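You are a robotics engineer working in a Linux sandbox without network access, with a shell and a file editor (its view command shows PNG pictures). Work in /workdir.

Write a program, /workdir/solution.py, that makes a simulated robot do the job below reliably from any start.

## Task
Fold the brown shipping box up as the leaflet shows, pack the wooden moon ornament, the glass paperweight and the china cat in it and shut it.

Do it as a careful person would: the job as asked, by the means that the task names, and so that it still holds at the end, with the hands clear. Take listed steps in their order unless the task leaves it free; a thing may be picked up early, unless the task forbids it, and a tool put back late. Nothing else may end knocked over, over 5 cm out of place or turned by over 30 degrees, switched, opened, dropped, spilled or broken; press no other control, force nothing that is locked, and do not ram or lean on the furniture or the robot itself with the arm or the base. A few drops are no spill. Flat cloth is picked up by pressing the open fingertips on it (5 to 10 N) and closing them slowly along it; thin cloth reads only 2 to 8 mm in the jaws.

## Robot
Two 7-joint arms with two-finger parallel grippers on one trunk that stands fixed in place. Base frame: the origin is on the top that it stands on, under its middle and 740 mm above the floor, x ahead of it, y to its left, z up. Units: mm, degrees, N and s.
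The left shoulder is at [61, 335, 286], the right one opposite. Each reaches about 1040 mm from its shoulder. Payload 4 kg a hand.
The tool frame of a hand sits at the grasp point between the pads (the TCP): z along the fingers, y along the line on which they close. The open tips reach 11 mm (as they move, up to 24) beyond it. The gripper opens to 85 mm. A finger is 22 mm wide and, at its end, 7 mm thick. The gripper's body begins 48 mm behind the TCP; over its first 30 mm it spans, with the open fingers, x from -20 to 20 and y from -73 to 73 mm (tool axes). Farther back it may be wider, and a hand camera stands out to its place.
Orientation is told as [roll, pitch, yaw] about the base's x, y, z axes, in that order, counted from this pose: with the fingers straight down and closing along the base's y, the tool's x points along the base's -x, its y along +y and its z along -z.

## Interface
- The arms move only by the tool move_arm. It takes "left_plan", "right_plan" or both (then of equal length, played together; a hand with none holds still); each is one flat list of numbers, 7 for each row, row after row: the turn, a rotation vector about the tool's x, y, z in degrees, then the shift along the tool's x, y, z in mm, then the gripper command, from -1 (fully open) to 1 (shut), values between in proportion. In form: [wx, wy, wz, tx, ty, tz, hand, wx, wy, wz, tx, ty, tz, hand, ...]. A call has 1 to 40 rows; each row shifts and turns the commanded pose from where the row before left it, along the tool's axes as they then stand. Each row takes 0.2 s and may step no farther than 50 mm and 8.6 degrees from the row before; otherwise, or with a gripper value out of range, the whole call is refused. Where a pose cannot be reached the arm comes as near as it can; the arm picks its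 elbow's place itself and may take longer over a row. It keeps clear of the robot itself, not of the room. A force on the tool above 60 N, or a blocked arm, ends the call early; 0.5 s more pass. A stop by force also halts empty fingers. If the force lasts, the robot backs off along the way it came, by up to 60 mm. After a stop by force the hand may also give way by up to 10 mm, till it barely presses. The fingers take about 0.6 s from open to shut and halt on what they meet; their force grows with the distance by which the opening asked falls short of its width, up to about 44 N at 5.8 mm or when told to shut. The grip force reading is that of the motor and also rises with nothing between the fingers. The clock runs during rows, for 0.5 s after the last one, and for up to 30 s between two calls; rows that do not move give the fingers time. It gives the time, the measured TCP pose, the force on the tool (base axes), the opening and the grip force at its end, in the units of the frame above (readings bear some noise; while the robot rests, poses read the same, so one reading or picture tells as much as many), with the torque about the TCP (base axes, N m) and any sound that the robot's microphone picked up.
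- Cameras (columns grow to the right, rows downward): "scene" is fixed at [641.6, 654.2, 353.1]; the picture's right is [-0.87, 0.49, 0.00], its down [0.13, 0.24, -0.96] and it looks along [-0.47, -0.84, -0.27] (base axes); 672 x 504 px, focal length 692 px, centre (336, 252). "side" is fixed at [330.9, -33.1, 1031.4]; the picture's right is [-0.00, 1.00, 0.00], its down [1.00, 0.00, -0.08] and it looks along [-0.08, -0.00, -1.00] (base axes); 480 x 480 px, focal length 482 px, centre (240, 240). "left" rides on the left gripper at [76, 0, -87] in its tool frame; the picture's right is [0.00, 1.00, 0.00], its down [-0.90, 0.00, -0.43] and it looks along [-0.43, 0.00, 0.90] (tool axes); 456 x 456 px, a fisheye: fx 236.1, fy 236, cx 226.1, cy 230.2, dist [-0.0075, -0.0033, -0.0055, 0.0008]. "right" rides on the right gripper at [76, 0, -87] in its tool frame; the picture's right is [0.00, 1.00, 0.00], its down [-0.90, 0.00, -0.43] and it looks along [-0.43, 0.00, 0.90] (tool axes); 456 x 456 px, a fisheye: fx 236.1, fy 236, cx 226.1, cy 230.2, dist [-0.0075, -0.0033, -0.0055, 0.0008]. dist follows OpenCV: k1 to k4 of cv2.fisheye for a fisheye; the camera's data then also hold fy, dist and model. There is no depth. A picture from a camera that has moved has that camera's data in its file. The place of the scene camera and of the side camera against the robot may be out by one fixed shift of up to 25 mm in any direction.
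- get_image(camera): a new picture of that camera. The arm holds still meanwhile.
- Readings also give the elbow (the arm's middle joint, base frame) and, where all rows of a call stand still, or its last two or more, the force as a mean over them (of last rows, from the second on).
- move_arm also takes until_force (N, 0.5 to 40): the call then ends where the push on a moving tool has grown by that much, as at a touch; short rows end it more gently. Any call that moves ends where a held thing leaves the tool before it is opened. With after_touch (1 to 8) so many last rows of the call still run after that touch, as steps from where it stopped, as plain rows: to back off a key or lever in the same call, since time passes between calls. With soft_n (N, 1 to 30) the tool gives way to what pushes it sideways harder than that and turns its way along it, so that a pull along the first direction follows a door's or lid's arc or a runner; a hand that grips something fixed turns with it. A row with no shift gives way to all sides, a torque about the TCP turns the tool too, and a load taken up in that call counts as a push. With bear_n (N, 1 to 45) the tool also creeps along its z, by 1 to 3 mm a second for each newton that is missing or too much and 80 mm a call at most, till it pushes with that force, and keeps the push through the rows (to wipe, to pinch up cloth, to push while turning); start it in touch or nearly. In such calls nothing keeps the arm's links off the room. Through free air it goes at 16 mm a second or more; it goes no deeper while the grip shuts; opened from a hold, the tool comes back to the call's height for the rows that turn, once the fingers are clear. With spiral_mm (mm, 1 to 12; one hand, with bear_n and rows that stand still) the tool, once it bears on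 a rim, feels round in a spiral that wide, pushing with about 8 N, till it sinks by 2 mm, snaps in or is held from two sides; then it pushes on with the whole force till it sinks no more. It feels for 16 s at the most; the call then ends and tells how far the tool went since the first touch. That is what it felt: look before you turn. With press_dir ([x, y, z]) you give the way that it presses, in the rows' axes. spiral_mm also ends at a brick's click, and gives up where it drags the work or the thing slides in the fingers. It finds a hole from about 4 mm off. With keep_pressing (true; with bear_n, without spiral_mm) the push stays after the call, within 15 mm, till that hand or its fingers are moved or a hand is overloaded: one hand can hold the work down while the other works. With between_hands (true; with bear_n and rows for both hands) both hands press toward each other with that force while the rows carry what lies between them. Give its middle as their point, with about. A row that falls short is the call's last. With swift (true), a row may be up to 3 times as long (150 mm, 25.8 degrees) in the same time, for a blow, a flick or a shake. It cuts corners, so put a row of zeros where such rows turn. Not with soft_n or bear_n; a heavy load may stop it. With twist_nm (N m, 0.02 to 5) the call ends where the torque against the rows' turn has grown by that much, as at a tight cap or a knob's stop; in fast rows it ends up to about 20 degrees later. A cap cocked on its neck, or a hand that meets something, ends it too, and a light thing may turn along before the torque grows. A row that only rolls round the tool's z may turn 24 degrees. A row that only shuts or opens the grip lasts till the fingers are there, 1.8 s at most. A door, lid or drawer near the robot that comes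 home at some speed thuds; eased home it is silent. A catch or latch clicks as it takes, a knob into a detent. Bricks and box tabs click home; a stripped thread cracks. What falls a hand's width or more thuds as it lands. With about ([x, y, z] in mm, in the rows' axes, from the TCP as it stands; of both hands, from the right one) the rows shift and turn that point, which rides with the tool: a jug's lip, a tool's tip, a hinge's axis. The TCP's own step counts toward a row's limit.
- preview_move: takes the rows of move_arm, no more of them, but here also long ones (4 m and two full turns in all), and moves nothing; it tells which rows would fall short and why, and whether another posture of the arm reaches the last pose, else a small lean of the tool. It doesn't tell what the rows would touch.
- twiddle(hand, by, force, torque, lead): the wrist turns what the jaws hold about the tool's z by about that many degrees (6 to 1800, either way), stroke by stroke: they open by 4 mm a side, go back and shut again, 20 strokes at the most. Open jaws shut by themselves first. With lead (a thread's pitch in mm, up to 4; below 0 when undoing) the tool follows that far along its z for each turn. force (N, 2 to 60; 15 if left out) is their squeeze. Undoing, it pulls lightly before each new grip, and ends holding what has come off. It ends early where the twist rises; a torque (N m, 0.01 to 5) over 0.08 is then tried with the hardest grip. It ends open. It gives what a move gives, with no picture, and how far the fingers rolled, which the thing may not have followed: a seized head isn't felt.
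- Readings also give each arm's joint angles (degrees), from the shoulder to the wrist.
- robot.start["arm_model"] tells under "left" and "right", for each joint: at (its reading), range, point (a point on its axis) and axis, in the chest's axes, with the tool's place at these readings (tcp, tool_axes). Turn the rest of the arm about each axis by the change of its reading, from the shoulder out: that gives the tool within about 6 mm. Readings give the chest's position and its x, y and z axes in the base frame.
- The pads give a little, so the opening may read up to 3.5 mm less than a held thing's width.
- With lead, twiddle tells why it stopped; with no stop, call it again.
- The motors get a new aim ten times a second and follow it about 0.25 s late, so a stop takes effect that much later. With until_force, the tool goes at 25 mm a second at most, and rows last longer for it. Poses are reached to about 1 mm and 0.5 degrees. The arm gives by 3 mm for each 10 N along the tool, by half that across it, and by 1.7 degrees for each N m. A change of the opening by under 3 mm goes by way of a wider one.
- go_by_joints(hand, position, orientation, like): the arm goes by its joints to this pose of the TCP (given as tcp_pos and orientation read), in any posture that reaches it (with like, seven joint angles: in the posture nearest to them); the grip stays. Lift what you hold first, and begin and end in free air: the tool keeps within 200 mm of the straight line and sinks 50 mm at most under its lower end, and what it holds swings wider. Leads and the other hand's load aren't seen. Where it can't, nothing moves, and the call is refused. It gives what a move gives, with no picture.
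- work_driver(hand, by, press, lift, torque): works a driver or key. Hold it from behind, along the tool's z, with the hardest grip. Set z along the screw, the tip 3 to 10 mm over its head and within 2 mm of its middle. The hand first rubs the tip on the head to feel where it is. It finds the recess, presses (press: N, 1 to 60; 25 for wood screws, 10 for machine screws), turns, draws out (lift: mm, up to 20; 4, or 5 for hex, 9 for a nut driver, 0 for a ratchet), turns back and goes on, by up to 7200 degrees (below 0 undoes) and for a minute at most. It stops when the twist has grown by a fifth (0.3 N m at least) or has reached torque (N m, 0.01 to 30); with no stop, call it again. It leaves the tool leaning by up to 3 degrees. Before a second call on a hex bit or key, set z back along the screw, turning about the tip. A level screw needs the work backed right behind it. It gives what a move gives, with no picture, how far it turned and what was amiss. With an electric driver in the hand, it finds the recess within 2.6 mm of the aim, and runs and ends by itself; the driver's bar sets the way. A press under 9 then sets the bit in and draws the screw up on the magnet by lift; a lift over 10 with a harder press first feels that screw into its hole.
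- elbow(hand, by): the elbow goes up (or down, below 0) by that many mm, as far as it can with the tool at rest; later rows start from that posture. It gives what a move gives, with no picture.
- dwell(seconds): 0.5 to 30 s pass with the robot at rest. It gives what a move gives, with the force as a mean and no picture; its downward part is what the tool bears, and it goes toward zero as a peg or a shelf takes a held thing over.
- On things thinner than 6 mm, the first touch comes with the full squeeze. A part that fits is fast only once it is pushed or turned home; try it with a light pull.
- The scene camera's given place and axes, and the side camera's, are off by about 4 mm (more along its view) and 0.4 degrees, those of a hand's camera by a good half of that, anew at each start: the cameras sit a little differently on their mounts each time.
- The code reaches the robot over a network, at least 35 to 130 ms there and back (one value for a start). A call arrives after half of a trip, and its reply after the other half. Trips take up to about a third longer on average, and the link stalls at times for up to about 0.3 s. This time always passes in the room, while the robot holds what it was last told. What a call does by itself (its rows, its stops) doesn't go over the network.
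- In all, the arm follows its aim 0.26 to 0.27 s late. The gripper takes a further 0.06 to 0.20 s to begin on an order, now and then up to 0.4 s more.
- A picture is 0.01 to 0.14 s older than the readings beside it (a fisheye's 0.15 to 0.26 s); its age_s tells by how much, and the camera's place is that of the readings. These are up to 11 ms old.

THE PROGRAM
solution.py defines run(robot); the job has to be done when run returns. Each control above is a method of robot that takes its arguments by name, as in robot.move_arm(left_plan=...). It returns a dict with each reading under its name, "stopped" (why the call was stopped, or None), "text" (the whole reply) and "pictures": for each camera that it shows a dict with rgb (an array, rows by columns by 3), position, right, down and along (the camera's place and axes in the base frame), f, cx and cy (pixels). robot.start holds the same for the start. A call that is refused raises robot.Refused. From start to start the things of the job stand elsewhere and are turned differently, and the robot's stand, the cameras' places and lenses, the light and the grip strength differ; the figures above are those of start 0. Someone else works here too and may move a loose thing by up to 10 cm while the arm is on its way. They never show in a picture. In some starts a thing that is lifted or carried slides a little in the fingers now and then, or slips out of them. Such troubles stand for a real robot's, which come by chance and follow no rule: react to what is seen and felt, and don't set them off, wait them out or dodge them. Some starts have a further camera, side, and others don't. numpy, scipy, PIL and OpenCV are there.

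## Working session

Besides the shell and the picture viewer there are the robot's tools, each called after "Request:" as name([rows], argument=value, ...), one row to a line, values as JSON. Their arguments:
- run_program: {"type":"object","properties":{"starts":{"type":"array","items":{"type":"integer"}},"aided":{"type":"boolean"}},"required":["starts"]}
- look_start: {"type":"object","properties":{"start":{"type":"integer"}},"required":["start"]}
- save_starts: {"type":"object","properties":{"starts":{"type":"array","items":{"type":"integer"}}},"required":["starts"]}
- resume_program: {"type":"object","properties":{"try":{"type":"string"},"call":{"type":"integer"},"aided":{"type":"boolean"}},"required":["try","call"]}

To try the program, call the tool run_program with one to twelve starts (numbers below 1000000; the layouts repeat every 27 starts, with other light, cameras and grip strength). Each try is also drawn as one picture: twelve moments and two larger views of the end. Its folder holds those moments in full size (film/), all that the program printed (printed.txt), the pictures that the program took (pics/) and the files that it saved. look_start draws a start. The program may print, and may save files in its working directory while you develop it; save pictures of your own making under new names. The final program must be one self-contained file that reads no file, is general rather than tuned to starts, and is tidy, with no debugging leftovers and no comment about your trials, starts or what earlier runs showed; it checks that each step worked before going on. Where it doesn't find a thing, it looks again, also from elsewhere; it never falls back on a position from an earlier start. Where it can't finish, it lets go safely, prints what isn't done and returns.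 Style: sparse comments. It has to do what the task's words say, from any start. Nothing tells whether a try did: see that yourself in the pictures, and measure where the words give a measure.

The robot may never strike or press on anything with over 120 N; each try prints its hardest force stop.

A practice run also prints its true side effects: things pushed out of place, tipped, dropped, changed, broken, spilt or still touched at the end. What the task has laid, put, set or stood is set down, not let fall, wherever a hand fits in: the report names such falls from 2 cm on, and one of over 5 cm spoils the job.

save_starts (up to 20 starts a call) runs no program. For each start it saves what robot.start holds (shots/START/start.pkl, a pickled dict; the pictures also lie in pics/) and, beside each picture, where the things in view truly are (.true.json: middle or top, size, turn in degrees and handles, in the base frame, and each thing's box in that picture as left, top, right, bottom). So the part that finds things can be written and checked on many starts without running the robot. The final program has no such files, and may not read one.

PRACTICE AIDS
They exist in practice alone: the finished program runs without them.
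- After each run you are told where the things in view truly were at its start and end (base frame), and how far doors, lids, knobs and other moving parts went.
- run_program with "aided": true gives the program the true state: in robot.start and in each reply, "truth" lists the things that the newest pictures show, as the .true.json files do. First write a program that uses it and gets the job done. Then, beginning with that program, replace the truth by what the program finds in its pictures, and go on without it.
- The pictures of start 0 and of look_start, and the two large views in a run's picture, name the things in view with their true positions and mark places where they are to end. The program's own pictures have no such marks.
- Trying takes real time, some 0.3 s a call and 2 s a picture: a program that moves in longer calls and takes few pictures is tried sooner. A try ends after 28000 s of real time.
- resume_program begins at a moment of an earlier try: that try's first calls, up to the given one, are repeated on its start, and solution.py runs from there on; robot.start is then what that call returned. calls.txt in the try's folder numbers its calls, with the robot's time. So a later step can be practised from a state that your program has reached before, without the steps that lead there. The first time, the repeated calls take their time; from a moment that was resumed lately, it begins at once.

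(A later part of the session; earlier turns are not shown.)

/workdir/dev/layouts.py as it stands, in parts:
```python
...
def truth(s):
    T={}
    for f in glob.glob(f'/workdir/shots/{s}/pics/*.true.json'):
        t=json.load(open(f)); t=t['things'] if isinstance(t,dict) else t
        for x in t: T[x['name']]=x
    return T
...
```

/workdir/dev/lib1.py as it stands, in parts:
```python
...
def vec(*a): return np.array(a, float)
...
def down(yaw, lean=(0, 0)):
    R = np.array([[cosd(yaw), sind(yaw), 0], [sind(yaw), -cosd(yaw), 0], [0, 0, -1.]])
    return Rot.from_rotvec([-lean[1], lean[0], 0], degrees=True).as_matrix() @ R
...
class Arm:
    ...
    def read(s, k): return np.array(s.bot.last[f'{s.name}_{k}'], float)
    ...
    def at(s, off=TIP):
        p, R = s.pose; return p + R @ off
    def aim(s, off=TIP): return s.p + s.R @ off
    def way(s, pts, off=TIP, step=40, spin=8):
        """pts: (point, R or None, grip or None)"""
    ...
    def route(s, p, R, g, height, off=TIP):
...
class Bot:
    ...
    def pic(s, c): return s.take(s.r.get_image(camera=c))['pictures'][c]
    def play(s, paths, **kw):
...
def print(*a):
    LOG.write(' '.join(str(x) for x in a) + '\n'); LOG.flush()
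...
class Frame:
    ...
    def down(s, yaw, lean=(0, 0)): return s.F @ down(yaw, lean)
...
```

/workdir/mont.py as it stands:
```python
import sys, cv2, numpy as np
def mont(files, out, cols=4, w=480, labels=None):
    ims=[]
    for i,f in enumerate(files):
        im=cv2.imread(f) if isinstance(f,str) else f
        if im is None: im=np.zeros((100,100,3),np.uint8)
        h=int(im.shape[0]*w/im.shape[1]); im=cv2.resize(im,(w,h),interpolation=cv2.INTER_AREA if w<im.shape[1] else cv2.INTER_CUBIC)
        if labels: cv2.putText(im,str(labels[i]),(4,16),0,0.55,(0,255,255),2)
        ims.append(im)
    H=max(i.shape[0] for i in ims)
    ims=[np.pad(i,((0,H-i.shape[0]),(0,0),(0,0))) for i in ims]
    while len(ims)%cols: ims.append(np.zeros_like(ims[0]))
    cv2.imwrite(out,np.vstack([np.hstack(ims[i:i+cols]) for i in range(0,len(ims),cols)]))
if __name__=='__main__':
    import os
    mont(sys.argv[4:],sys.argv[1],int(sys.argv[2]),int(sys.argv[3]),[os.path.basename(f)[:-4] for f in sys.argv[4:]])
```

View /workdir/m1.png

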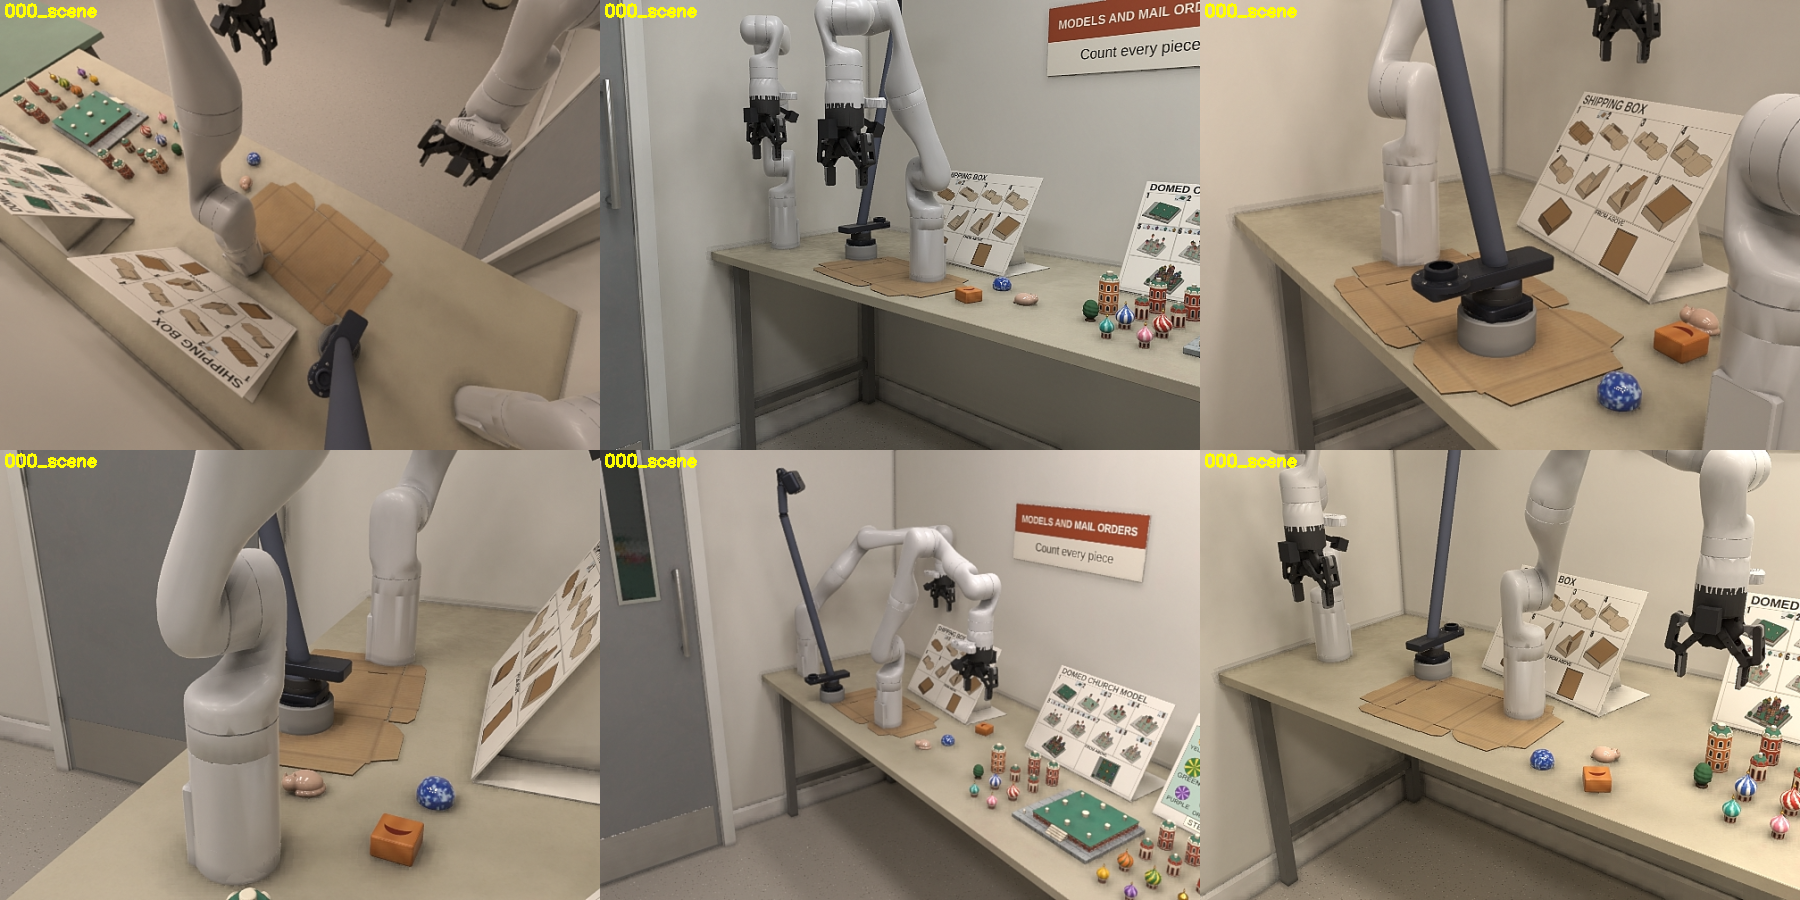

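```bash
cd /workdir/dev; cat > e15.py <<'E'
def run(robot):
    b = Bot(robot); L, R = b.left, b.right
    up = {a: a.way([vec(*a.aim()[:2], max(a.aim()[2], 320))]) for a in (L, R)}; b.play(up)
    def both(x, y, z, yaw, lean):
        b.play({a: a.route(vec(x, y * a.sign, z), down(yaw * a.sign, (lean[0], lean[1] * a.sign)), -1, 320) for a in (L, R)})
        b.play({a: [(a.p, a.R, -1)] for a in (L, R)})
        print(x, y, z, yaw, lean, *[(a.at(), a.read('joint angles'), a.read('elbow')) for a in (L, R)])
        b.pic('left'); b.pic('right')
    both(370, 200, 330, -90, (0, 0))
    both(370, 200, 330, 0, (0, 0))
    both(370, 140, 330, 60, (0, 0))
    both(300, 110, 320, 0, (0, 0))
E
cat lib1.py e15.py > ../solution.py
```

```text
(no output)
```

Request:
run_program(starts=[2,8,23,16,21,19])

```text
start 2: the program ran to its end; ended at 21 s after 17 calls; force stops 0; side effects: none; picture: runs/046_start2/film.png
truly, at the start (base frame, mm): brown shipping box middle [85.0, 160.0, 2.0], turned -9.0 degrees; wooden moon ornament middle [144.0, 540.0, 14.0], turned 73.0 degrees; brown shipping box inside top [85.0, 161.0, 3.0], turned -9.0 degrees; glass paperweight middle [3.0, 535.0, 16.0], turned -38.0 degrees; china cat middle [76.0, 652.0, 14.0], turned -77.0 degrees; brown shipping box right front ear middle [189.0, 40.0, 2.0], turned to -0.0 degrees (shut 90.0, open 0.0); brown shipping box right side middle [205.0, 141.0, 2.0], turned to 0.0 degrees (shut 90.0, open 0.0); brown shipping box right back ear middle [221.0, 238.0, 2.0], turned to 0.0 degrees (shut 90.0, open 0.0); brown shipping box right lid wing middle [226.0, 336.0, 2.0], turned to 0.0 degrees (shut 90.0, open 0.0); brown shipping box front wall middle [70.0, 62.0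, 2.0], turned to -0.0 degrees (shut 90.0, open 0.0)
truly, at the end (base frame, mm): brown shipping box middle [85.0, 160.0, 2.0], turned -9.0 degrees; wooden moon ornament middle [144.0, 540.0, 14.0], turned 73.0 degrees; brown shipping box inside top [85.0, 161.0, 3.0], turned -9.0 degrees; glass paperweight middle [3.0, 535.0, 16.0], turned -38.0 degrees; china cat middle [76.0, 652.0, 14.0], turned -77.0 degrees; brown shipping box right side middle [205.0, 141.0, 2.0], turned to 0.0 degrees (shut 90.0, open 0.0); brown shipping box right front ear middle [189.0, 40.0, 2.0], turned to -0.0 degrees (shut 90.0, open 0.0); brown shipping box right back ear middle [221.0, 238.0, 2.0], turned to 0.0 degrees (shut 90.0, open 0.0); brown shipping box front wall middle [70.0, 62.0, 2.0], turned to -0.0 degrees (shut 90.0, open 0.0); brown shipping box right lid wing middle [226.0, 336.0, 2.0], turned to 0.0 degrees (shut 90.0, open 0.0); brown shipping box wall top middle [66.0, 36.0, 2.0], turned to -0.0 degrees (shut 90.0, open 0.0); brown shipping box back wall middle [101.0, 258.0, 2.0], turned to -0.0 degrees (shut 90.0, open 0.0); brown shipping box inner wall middle [62.0, 11.0, 2.0], turned to 0.0 degrees (shut 90.0, open 0.0)
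truly, parts that move: brown shipping box right front ear turns from 90 (shut) to 0 (open) degrees: -0 at the start, -0 to -0 on the way, -0 at the end; brown shipping box right side turns from 90 (shut) to 0 (open) degrees: 0 at the start, 0 to 0 on the way, 0 at the end; brown shipping box right back ear turns from 90 (shut) to 0 (open) degrees: 0 at the start, 0 to 0 on the way, 0 at the end; brown shipping box right lid wing turns from 90 (shut) to 0 (open) degrees: 0 at the start, 0 to 0 on the way, 0 at the end; brown shipping box front wall turns from 90 (shut) to 0 (open) degrees: -0 at the start, -0 to -0 on the way, -0 at the end; brown shipping box back wall turns from 90 (shut) to 0 (open) degrees: -0 at the start, -0 to -0 on the way, -0 at the end; brown shipping box wall top turns from 90 (shut) to 0 (open) degrees: -0 at the start, -0 to -0 on the way, -0 at the end; brown shipping box inner wall turns from 90 (shut) to 0 (open) degrees: 0 at the start, 0 to 0 on the way, 0 at the end

start 8: the program ran to its end; ended at 17 s after 17 calls; force stops 0; side effects: none; picture: runs/046_start8/film.png
truly, at the start (base frame, mm): brown shipping box middle [30.0, 165.0, 2.0], turned 175.0 degrees; wooden moon ornament middle [168.0, -156.0, 14.0], turned -3.0 degrees; brown shipping box inside top [29.0, 163.0, 3.0], turned 175.0 degrees; glass paperweight middle [27.0, -187.0, 16.0], turned 34.0 degrees; china cat middle [242.0, -130.0, 14.0], turned -100.0 degrees; leaflet middle [376.0, 149.0, 133.0], turned -100.0 degrees; leaflet middle [424.0, -610.0, 133.0], turned -90.0 degrees
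truly, at the end (base frame, mm): brown shipping box middle [30.0, 165.0, 2.0], turned 175.0 degrees; wooden moon ornament middle [168.0, -156.0, 14.0], turned -3.0 degrees; brown shipping box inside top [29.0, 163.0, 3.0], turned 175.0 degrees; glass paperweight middle [27.0, -187.0, 16.0], turned 34.0 degrees; china cat middle [242.0, -130.0, 14.0], turned -100.0 degrees; leaflet middle [376.0, 149.0, 133.0], turned -100.0 degrees; brown shipping box left side middle [151.0, 154.0, 2.0], turned to 0.0 degrees (shut 90.0, open 0.0); brown shipping box left back ear middle [142.0, 56.0, 2.0], turned to 0.0 degrees (shut 90.0, open 0.0); brown shipping box left lid wing middle [123.0, -41.0, 2.0], turned to 0.0 degrees (shut 90.0, open 0.0); brown shipping box left front ear middle [160.0, 255.0, 2.0], turned to -0.0 degrees (shut 90.0, open 0.0); brown shipping box back wall middle [21.0, 66.0, 2.0], turned to -0.0 degrees (shut 90.0, open 0.0)
truly, parts that move: brown shipping box left front ear turns from 90 (shut) to 0 (open) degrees: -0 at the start, -0 to -0 on the way, -0 at the end; brown shipping box left side turns from 90 (shut) to 0 (open) degrees: 0 at the start, 0 to 0 on the way, 0 at the end; brown shipping box left back ear turns from 90 (shut) to 0 (open) degrees: 0 at the start, 0 to 0 on the way, 0 at the end; brown shipping box left lid wing turns from 90 (shut) to 0 (open) degrees: 0 at the start, 0 to 0 on the way, 0 at the end; brown shipping box back wall turns from 90 (shut) to 0 (open) degrees: -0 at the start, -0 to -0 on the way, -0 at the end

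start 23: the program ran to its end; ended at 16 s after 17 calls; force stops 0; side effects: none; picture: runs/046_start23/film.png
truly, at the start (base frame, mm): brown shipping box middle [10.0, 166.0, 2.0], turned -173.0 degrees; wooden moon ornament middle [216.0, -253.0, 14.0], turned -92.0 degrees; brown shipping box inside top [10.0, 164.0, 3.0], turned -173.0 degrees; glass paperweight middle [237.0, -141.0, 16.0], turned 67.0 degrees; china cat middle [77.0, -180.0, 14.0], turned 15.0 degrees; leaflet middle [359.0, 133.0, 133.0], turned -87.0 degrees; leaflet middle [424.0, -610.0, 133.0], turned -90.0 degrees; brown shipping box left back ear middle [142.0, 82.0, 2.0], turned to 0.0 degrees (shut 90.0, open 0.0); brown shipping box left side middle [131.0, 180.0, 2.0], turned to 0.0 degrees (shut 90.0, open 0.0); brown shipping box left lid wing middle [144.0, -16.0, 2.0], turned to 0.0 degrees (shut 90.0, open 0.0)
truly, at the end (base frame, mm): brown shipping box middle [10.0, 166.0, 2.0], turned -173.0 degrees; wooden moon ornament middle [216.0, -253.0, 14.0], turned -92.0 degrees; brown shipping box inside top [10.0, 164.0, 3.0], turned -173.0 degrees; glass paperweight middle [237.0, -141.0, 16.0], turned 67.0 degrees; china cat middle [77.0, -180.0, 14.0], turned 15.0 degrees; leaflet middle [359.0, 133.0, 133.0], turned -87.0 degrees; brown shipping box left back ear middle [142.0, 82.0, 2.0], turned to 0.0 degrees (shut 90.0, open 0.0); brown shipping box left lid wing middle [144.0, -16.0, 2.0], turned to 0.0 degrees (shut 90.0, open 0.0); brown shipping box left side middle [131.0, 180.0, 2.0], turned to 0.0 degrees (shut 90.0, open 0.0); brown shipping box left front ear middle [118.0, 281.0, 2.0], turned to -0.0 degrees (shut 90.0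, open 0.0); brown shipping box lid flap middle [44.0, -115.0, 2.0], turned to 0.0 degrees (shut 90.0, open 0.0); brown shipping box lid middle [33.0, -26.0, 2.0], turned to 0.0 degrees (shut 90.0, open 0.0); brown shipping box back wall middle [22.0, 67.0, 2.0], turned to -0.0 degrees (shut 90.0, open 0.0)
truly, parts that move: brown shipping box left back ear turns from 90 (shut) to 0 (open) degrees: 0 at the start, 0 to 0 on the way, 0 at the end; brown shipping box left side turns from 90 (shut) to 0 (open) degrees: 0 at the start, 0 to 0 on the way, 0 at the end; brown shipping box left lid wing turns from 90 (shut) to 0 (open) degrees: 0 at the start, 0 to 0 on the way, 0 at the end; brown shipping box left front ear turns from 90 (shut) to 0 (open) degrees: -0 at the start, -0 to -0 on the way, -0 at the end; brown shipping box lid flap turns from 90 (shut) to 0 (open) degrees: 0 at the start, 0 to 0 on the way, 0 at the end; brown shipping box lid turns from 90 (shut) to 0 (open) degrees: 0 at the start, 0 to 0 on the way, 0 at the end; brown shipping box back wall turns from 90 (shut) to 0 (open) degrees: -0 at the start, -0 to -0 on the way, -0 at the end

start 16: the program ran to its end; ended at 17 s after 17 calls; force stops 0; side effects: none; picture: runs/046_start16/film.png
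truly, at the start (base frame, mm): brown shipping box middle [197.0, 133.0, 2.0], turned 154.0 degrees; wooden moon ornament middle [302.0, -107.0, 14.0], turned -56.0 degrees; brown shipping box inside top [196.0, 132.0, 3.0], turned 154.0 degrees; glass paperweight middle [150.0, -320.0, 16.0], turned -74.0 degrees; china cat middle [188.0, -211.0, 14.0], turned -128.0 degrees; leaflet middle [494.0, -15.0, 133.0], turned -87.0 degrees; brown shipping box left front ear middle [350.0, 173.0, 2.0], turned to -0.0 degrees (shut 90.0, open 0.0); brown shipping box left side middle [307.0, 81.0, 2.0], turned to 0.0 degrees (shut 90.0, open 0.0); brown shipping box left back ear middle [264.0, -8.0, 2.0], turned to 0.0 degrees (shut 90.0, open 0.0); brown shipping box front wall middle [240.0, 223.0, 2.0], turned to -0.0 degrees (shut 90.0, open 0.0); brown shipping box wall top middle [251.0, 246.0, 2.0], turned to -0.0 degrees (shut 90.0, open 0.0); brown shipping box left lid wing middle [213.0, -92.0, 2.0], turned to 0.0 degrees (shut 90.0, open 0.0); brown shipping box inner wall middle [262.0, 269.0, 2.0], turned to 0.0 degrees (shut 90.0, open 0.0); brown shipping box back wall middle [154.0, 44.0, 2.0], turned to -0.0 degrees (shut 90.0, open 0.0); leaflet middle [474.0, -660.0, 133.0], turned -90.0 degrees; wide tower middle [195.0, -520.0, 47.0], turned -90.0 degrees
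truly, at the end (base frame, mm): brown shipping box middle [197.0, 133.0, 2.0], turned 154.0 degrees; wooden moon ornament middle [302.0, -107.0, 14.0], turned -56.0 degrees; brown shipping box inside top [196.0, 132.0, 3.0], turned 154.0 degrees; glass paperweight middle [150.0, -320.0, 16.0], turned -74.0 degrees; china cat middle [188.0, -211.0, 14.0], turned -128.0 degrees; leaflet middle [494.0, -15.0, 133.0], turned -87.0 degrees; brown shipping box left side middle [307.0, 81.0, 2.0], turned to 0.0 degrees (shut 90.0, open 0.0); brown shipping box left front ear middle [350.0, 173.0, 2.0], turned to -0.0 degrees (shut 90.0, open 0.0); brown shipping box left lid wing middle [213.0, -92.0, 2.0], turned to 0.0 degrees (shut 90.0, open 0.0); brown shipping box left back ear middle [264.0, -8.0, 2.0], turned to 0.0 degrees (shut 90.0, open 0.0); brown shipping box front wall middle [240.0, 223.0, 2.0], turned to -0.0 degrees (shut 90.0, open 0.0); brown shipping box wall top middle [251.0, 246.0, 2.0], turned to -0.0 degrees (shut 90.0, open 0.0); brown shipping box back wall middle [154.0, 44.0, 2.0], turned to -0.0 degrees (shut 90.0, open 0.0); brown shipping box inner wall middle [262.0, 269.0, 2.0], turned to 0.0 degrees (shut 90.0, open 0.0); brown shipping box lid middle [113.0, -41.0, 2.0], turned to 0.0 degrees (shut 90.0, open 0.0); brown shipping box lid flap middle [74.0, -121.0, 2.0], turned to 0.0 degrees (shut 90.0, open 0.0)
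truly, parts that move: brown shipping box left front ear turns from 90 (shut) to 0 (open) degrees: -0 at the start, -0 to -0 on the way, -0 at the end; brown shipping box left side turns from 90 (shut) to 0 (open) degrees: 0 at the start, 0 to 0 on the way, 0 at the end; brown shipping box left back ear turns from 90 (shut) to 0 (open) degrees: 0 at the start, 0 to 0 on the way, 0 at the end; brown shipping box front wall turns from 90 (shut) to 0 (open) degrees: -0 at the start, -0 to -0 on the way, -0 at the end; brown shipping box wall top turns from 90 (shut) to 0 (open) degrees: -0 at the start, -0 to -0 on the way, -0 at the end; brown shipping box left lid wing turns from 90 (shut) to 0 (open) degrees: 0 at the start, 0 to 0 on the way, 0 at the end; brown shipping box inner wall turns from 90 (shut) to 0 (open) degrees: 0 at the start, 0 to 0 on the way, 0 at the end; brown shipping box back wall turns from 90 (shut) to 0 (open) degrees: -0 at the start, -0 to -0 on the way, -0 at the end

start 21: the program ran to its end; ended at 20 s after 17 calls; force stops 0; side effects: none; picture: runs/046_start21/film.png
truly, at the start (base frame, mm): brown shipping box middle [199.0, 119.0, 2.0], turned -34.0 degrees; wooden moon ornament middle [104.0, 557.0, 14.0], turned 116.0 degrees; brown shipping box inside top [200.0, 121.0, 3.0], turned -34.0 degrees; glass paperweight middle [249.0, 530.0, 16.0], turned -83.0 degrees; china cat middle [314.0, 630.0, 14.0], turned 141.0 degrees; brown shipping box right side middle [300.0, 52.0, 2.0], turned to 0.0 degrees (shut 90.0, open 0.0); brown shipping box right back ear middle [355.0, 134.0, 2.0], turned to 0.0 degrees (shut 90.0, open 0.0); brown shipping box right front ear middle [244.0, -33.0, 2.0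], turned to -0.0 degrees (shut 90.0, open 0.0); brown shipping box right lid wing middle [400.0, 221.0, 2.0], turned to 0.0 degrees (shut 90.0, open 0.0); brown shipping box back wall middle [254.0, 202.0, 2.0], turned to -0.0 degrees (shut 90.0, open 0.0); brown shipping box front wall middle [144.0, 37.0, 2.0], turned to -0.0 degrees (shut 90.0, open 0.0); brown shipping box lid flap middle [355.0, 355.0, 2.0], turned to 0.0 degrees (shut 90.0, open 0.0); brown shipping box wall top middle [130.0, 15.0, 2.0], turned to -0.0 degrees (shut 90.0, open 0.0); brown shipping box inner wall middle [116.0, -6.0, 2.0], turned to 0.0 degrees (shut 90.0, open 0.0); brown shipping box lid middle [306.0, 280.0, 2.0], turned to -0.0 degrees (shut 90.0, open 0.0); brown shipping box left lid wing middle [214.0, 345.0, 2.0], turned to 0.0 degrees (shut 90.0, open 0.0)
truly, at the end (base frame, mm): brown shipping box middle [199.0, 119.0, 2.0], turned -34.0 degrees; wooden moon ornament middle [104.0, 557.0, 14.0], turned 116.0 degrees; brown shipping box inside top [200.0, 121.0, 3.0], turned -34.0 degrees; glass paperweight middle [249.0, 530.0, 16.0], turned -83.0 degrees; china cat middle [314.0, 630.0, 14.0], turned 141.0 degrees; brown shipping box right side middle [300.0, 52.0, 2.0], turned to 0.0 degrees (shut 90.0, open 0.0); brown shipping box right back ear middle [355.0, 134.0, 2.0], turned to 0.0 degrees (shut 90.0, open 0.0); brown shipping box right front ear middle [244.0, -33.0, 2.0], turned to -0.0 degrees (shut 90.0, open 0.0); brown shipping box back wall middle [254.0, 202.0, 2.0], turned to -0.0 degrees (shut 90.0, open 0.0); brown shipping box right lid wing middle [400.0, 221.0, 2.0], turned to 0.0 degrees (shut 90.0, open 0.0); brown shipping box lid middle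 [306.0, 280.0, 2.0], turned to -0.0 degrees (shut 90.0, open 0.0); brown shipping box front wall middle [144.0, 37.0, 2.0], turned to -0.0 degrees (shut 90.0, open 0.0); brown shipping box wall top middle [130.0, 15.0, 2.0], turned to -0.0 degrees (shut 90.0, open 0.0); brown shipping box inner wall middle [116.0, -6.0, 2.0], turned to 0.0 degrees (shut 90.0, open 0.0); brown shipping box left side middle [98.0, 187.0, 2.0], turned to 0.0 degrees (shut 90.0, open 0.0); brown shipping box left back ear middle [152.0, 269.0, 2.0], turned to 0.0 degrees (shut 90.0, open 0.0)
truly, parts that move: brown shipping box right side turns from 90 (shut) to 0 (open) degrees: 0 at the start, 0 to 0 on the way, 0 at the end; brown shipping box right back ear turns from 90 (shut) to 0 (open) degrees: 0 at the start, 0 to 0 on the way, 0 at the end; brown shipping box right front ear turns from 90 (shut) to 0 (open) degrees: -0 at the start, -0 to -0 on the way, -0 at the end; brown shipping box right lid wing turns from 90 (shut) to 0 (open) degrees: 0 at the start, 0 to 0 on the way, 0 at the end; brown shipping box back wall turns from 90 (shut) to 0 (open) degrees: -0 at the start, -0 to -0 on the way, -0 at the end; brown shipping box front wall turns from 90 (shut) to 0 (open) degrees: -0 at the start, -0 to -0 on the way, -0 at the end; brown shipping box lid flap turns from 90 (shut) to 0 (open) degrees: 0 at the start, 0 to 0 on the way, 0 at the end; brown shipping box wall top turns from 90 (shut) to 0 (open) degrees: -0 at the start, -0 to -0 on the way, -0 at the end

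start 19: the program ran to its end; ended at 21 s after 17 calls; force stops 0; side effects: none; picture: runs/046_start19/film.png
truly, at the start (base frame, mm): brown shipping box middle [107.0, -170.0, 2.0], turned 167.0 degrees; wooden moon ornament middle [119.0, -602.0, 14.0], turned 57.0 degrees; brown shipping box inside top [107.0, -172.0, 3.0], turned 167.0 degrees; glass paperweight middle [27.0, -689.0, 16.0], turned -34.0 degrees; china cat middle [231.0, -552.0, 14.0], turned -31.0 degrees; leaflet middle [403.0, -212.0, 133.0], turned -93.0 degrees; brown shipping box left front ear middle [248.0, -97.0, 2.0], turned to -0.0 degrees (shut 90.0, open 0.0); brown shipping box left side middle [226.0, -196.0, 2.0], turned to 0.0 degrees (shut 90.0, open 0.0); brown shipping box inner wall middle [140.0, -23.0, 2.0], turned to 0.0 degrees (shut 90.0, open 0.0); brown shipping box wall top middle [134.0, -48.0, 2.0], turned to -0.0 degrees (shut 90.0, open 0.0); brown shipping box front wall middle [129.0, -73.0, 2.0], turned to -0.0 degrees (shut 90.0, open 0.0); brown shipping box left lid wing middle [173.0, -386.0, 2.0], turned to 0.0 degrees (shut 90.0, open 0.0); brown shipping box left back ear middle [204.0, -293.0, 2.0], turned to 0.0 degrees (shut 90.0, open 0.0)
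truly, at the end (base frame, mm): brown shipping box middle [107.0, -170.0, 2.0], turned 167.0 degrees; wooden moon ornament middle [119.0, -602.0, 14.0], turned 57.0 degrees; brown shipping box inside top [107.0, -172.0, 3.0], turned 167.0 degrees; glass paperweight middle [27.0, -689.0, 16.0], turned -34.0 degrees; china cat middle [231.0, -552.0, 14.0], turned -31.0 degrees; leaflet middle [403.0, -212.0, 133.0], turned -93.0 degrees; brown shipping box left front ear middle [248.0, -97.0, 2.0], turned to -0.0 degrees (shut 90.0, open 0.0); brown shipping box left side middle [226.0, -196.0, 2.0], turned to 0.0 degrees (shut 90.0, open 0.0); brown shipping box front wall middle [129.0, -73.0, 2.0], turned to -0.0 degrees (shut 90.0, open 0.0); brown shipping box wall top middle [134.0, -48.0, 2.0], turned to -0.0 degrees (shut 90.0, open 0.0); brown shipping box inner wall middle [140.0, -23.0, 2.0], turned to 0.0 degrees (shut 90.0, open 0.0); brown shipping box left back ear middle [204.0, -293.0, 2.0], turned to 0.0 degrees (shut 90.0, open 0.0); brown shipping box back wall middle [86.0, -267.0, 2.0], turned to -0.0 degrees (shut 90.0, open 0.0)
truly, parts that move: brown shipping box left front ear turns from 90 (shut) to 0 (open) degrees: -0 at the start, -0 to -0 on the way, -0 at the end; brown shipping box left side turns from 90 (shut) to 0 (open) degrees: 0 at the start, 0 to 0 on the way, 0 at the end; brown shipping box inner wall turns from 90 (shut) to 0 (open) degrees: 0 at the start, 0 to 0 on the way, 0 at the end; brown shipping box wall top turns from 90 (shut) to 0 (open) degrees: -0 at the start, -0 to -0 on the way, -0 at the end; brown shipping box front wall turns from 90 (shut) to 0 (open) degrees: -0 at the start, -0 to -0 on the way, -0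 at the end; brown shipping box left lid wing turns from 90 (shut) to 0 (open) degrees: 0 at the start, 0 to 0 on the way, 0 at the end; brown shipping box left back ear turns from 90 (shut) to 0 (open) degrees: 0 at the start, 0 to 0 on the way, 0 at the end; brown shipping box back wall turns from 90 (shut) to 0 (open) degrees: -0 at the start, -0 to -0 on the way, -0 at the end
```

```bash
cd /workdir; cat runs/046_start8/log.txt runs/046_start2/log.txt | cut -c1-330; ls runs/046_start8/pics/*.png; python3 mont.py m1.png 4 456 $(ls runs/046_start8/pics/0[01]*_{left,right}.png | grep -v 000_) $(ls runs/046_start2/pics/0[01]*_left.png | grep -v 000_); python3 -c "
import sys; sys.path.insert(0,'dev')
from layouts import *
for s in (8,23,16,19): print(truth(s).get('leaflet'))"
```

```text
370 200 330 -90 (0, 0) (array([369.5, 199.4, 329.2]), array([-16.8,   6. , -43.8,  93.5,   4.3,  82.2,  62.8]), array([ 94.9, 348.6, 705.9])) (array([ 370.4, -199.6,  329. ]), array([-11.8,   5.6, -38.2,  93.5,   3.7,  82.2,  63.3]), array([  96.7, -344.3,  704.8]))
370 200 330 0 (0, 0) (array([369.8, 200.1, 330.2]), array([ -9. ,   5. , -34.4,  93.6,   2.7,  82.2, -25.4]), array([ 91.1, 342.2, 702.8])) (array([ 369.5, -200.7,  329.5]), array([ -5.2,   4.6, -30.1,  93.8,   2.3,  82.1, -24.8]), array([  91.5, -337.3,  707.1]))
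370 140 330 60 (0, 0) (array([370.5, 140.8, 328.7]), array([  4.9,   9. , -31.3,  89.7,   4.9,  82.6, -96.5]), array([125.4, 330.7, 702.3])) (array([ 371.5, -140.2,  329.4]), array([  7.7,   9. , -27.7,  89.2,   4. ,  82.9, -95.7]), array([ 121.2, -329.2,  700.4]))
300 110 320 0 (0, 0) (array([299.4, 109.1, 319.6]), array([  5.6,   4. , -39.3,  96.7,   2.6,  80.2, -45.4]), array([ 86.1, 334.4, 704.1])) (array([ 299.9, -110.2,  320.8]), array([  8.7,   3.7, -35.7,  96.5,   2.2,  80.4, -44.8]), array([  82. , -333.1,  707.3]))
370 200 330 -90 (0, 0) (array([370.3, 200.8, 329.3]), array([17.2,  3.5, -5.7, 94.4,  0.4, 82.1, 67. ]), array([ 88. , 325.9, 707.9])) (array([ 369.7, -198.9,  330. ]), array([39.5,  2.9, 18. , 95. , -1. , 82.1, 68.5]), array([  79.3, -318.3,  706. ]))
370 200 330 0 (0, 0) (array([370.1, 200.1, 329.8]), array([ 20. ,   3.5,  -2.5,  94.3,   0. ,  82.3, -22.3]), array([ 84.2, 325.4, 706.5])) (array([ 370.2, -200.2,  329.6]), array([ 40.3,   3. ,  19.2,  95.1,  -1.1,  82.1, -20.9]), array([  80.9, -319.2,  706.9]))
370 140 330 60 (0, 0) (array([369.9, 140.1, 330.2]), array([ 28.7,   7. ,  -3.2,  90.3,   0.5,  82.6, -91.9]), array([104.4, 313.6, 702.9])) (array([ 369.5, -139.8,  329.1]), array([ 52.2,   6.7,  23.8,  91.3,  -2.6,  82.3, -88.1]), array([  93.4, -293.1,  703.9]))
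300 110 320 0 (0, 0) (array([300.5, 109.6, 320.5]), array([ 31.3,   2.6, -11.5,  97.1,   0.5,  80.4, -42.9]), array([ 78.1, 322.5, 705.2])) (array([ 300.1, -110. ,  319.4]), array([ 55.5,   1.7,  13.6,  98.2,  -0.2,  79.9, -42. ]), array([  72. , -322. ,  706.5]))
runs/046_start8/pics/000_left.png
runs/046_start8/pics/000_right.png
runs/046_start8/pics/000_scene.png
runs/046_start8/pics/000_side.png
runs/046_start8/pics/005_left.png
runs/046_start8/pics/006_right.png
runs/046_start8/pics/009_left.png
runs/046_start8/pics/010_right.png
runs/046_start8/pics/014_left.png
runs/046_start8/pics/015_right.png
runs/046_start8/pics/018_left.png
runs/046_start8/pics/019_right.png
{'name': 'leaflet', 'centre': [424.0, -610.0, 133.0], 'size': [420.0, 193.0, 265.0], 'yaw': -90.0, 'tilt': 0, 'foot_top_z': [0.0, 265.0], 'box': [-34, 126, 9, 208]}
{'name': 'leaflet', 'centre': [424.0, -610.0, 133.0], 'size': [420.0, 193.0, 265.0], 'yaw': -90.0, 'tilt': 0, 'foot_top_z': [0.0, 265.0], 'box': [-35, 130, 27, 219]}
{'name': 'leaflet', 'centre': [474.0, -660.0, 133.0], 'size': [420.0, 193.0, 265.0], 'yaw': -90.0, 'tilt': 0, 'foot_top_z': [0.0, 265.0], 'box': [-35, 153, 29, 244]}
{'name': 'leaflet', 'centre': [403.0, -212.0, 133.0], 'size': [420.0, 193.0, 265.0], 'yaw': -93.0, 'tilt': 0, 'foot_top_z': [0.0, 265.0], 'box': [-21, 127, 274, 330]}
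```

View /workdir/m1.png

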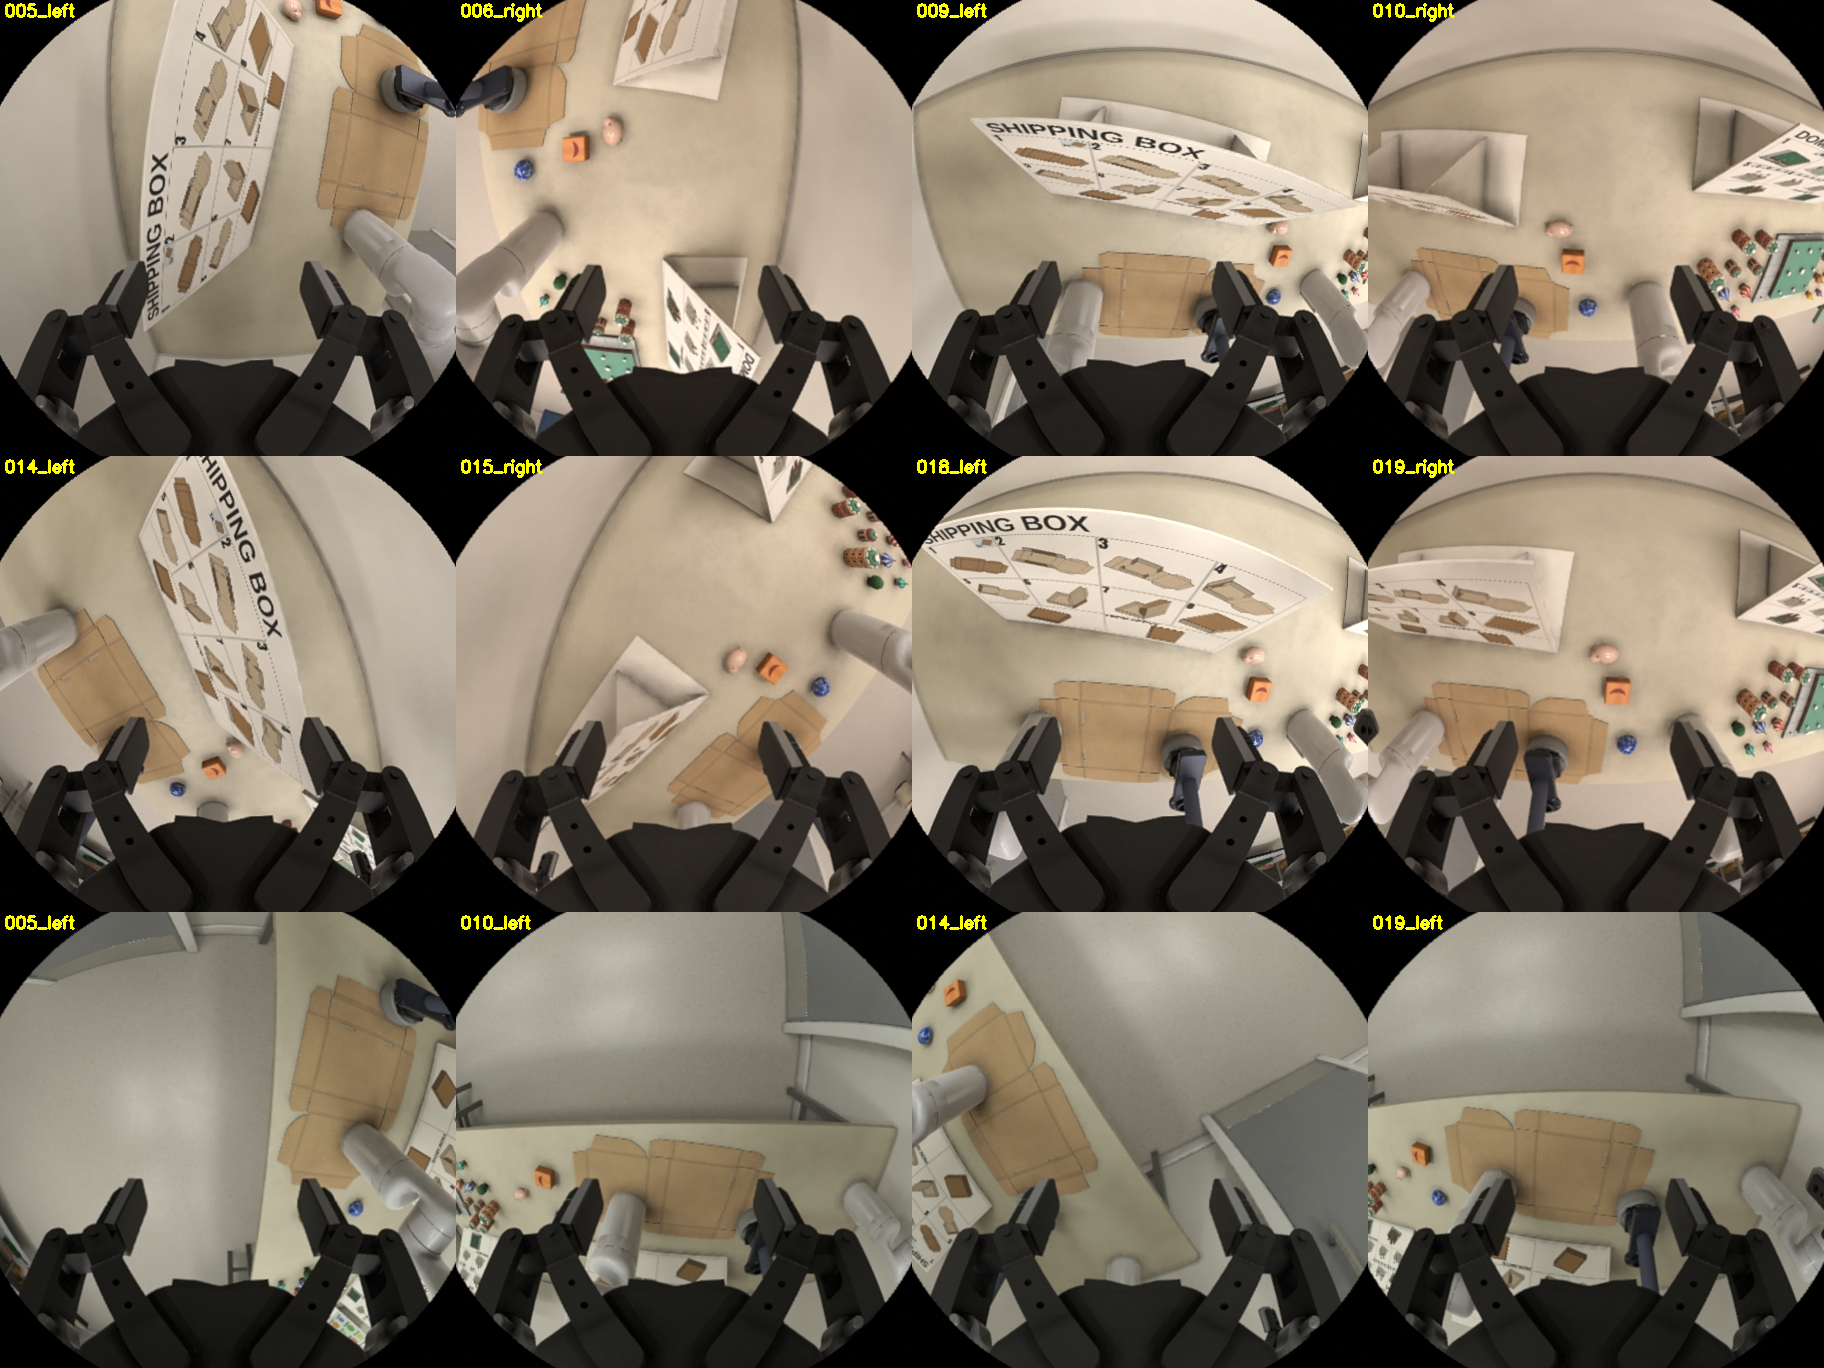

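```bash
cd /workdir; ls; ls dev runs | head -120; wc -l dev/*.py
```

```text
dev
last.sh
m1.png
m2.png
mont.py
pics
runs
shots
solution.py
start0
dev:
cam.py
e1.py
e10.py
e11.py
e12.py
e13.py
e14.py
e15.py
e2.py
e3.py
e4.py
e5.py
e6.py
e7.py
e8.py
e9.py
layouts.py
lib0.py
lib1.py
ops.py
ops2.py

runs:
003_start16
004_start6
005_start2
005_start8
006_start26
007_start26
008_start26
009_start26
010_start26
011_start26
012_start26
013_start26
014_start26
015_start26
016_start26
017_start17
018_start17
019_start17
020_start17
021_start17
022_start17
023_start17
024_start17
025_start17
026_start17
027_start17
028_start17
029_start17
030_start17
031_start17
032_start17
033_start17
034_start17
035_start17
036_start17
037_start17
038_start17
039_start17
040_start17
041_start17
042_start17
043_start17
044_start17
045_start17
046_start16
046_start19
046_start2
046_start21
046_start23
046_start8
   16 dev/cam.py
   16 dev/e1.py
   30 dev/e10.py
   12 dev/e11.py
    7 dev/e12.py
   15 dev/e13.py
    4 dev/e14.py
   12 dev/e15.py
   21 dev/e2.py
   38 dev/e3.py
   43 dev/e4.py
   24 dev/e5.py
   41 dev/e6.py
   30 dev/e7.py
   18 dev/e8.py
    7 dev/e9.py
   34 dev/layouts.py
   91 dev/lib0.py
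  151 dev/lib1.py
  150 dev/ops.py
   86 dev/ops2.py
  846 total
```

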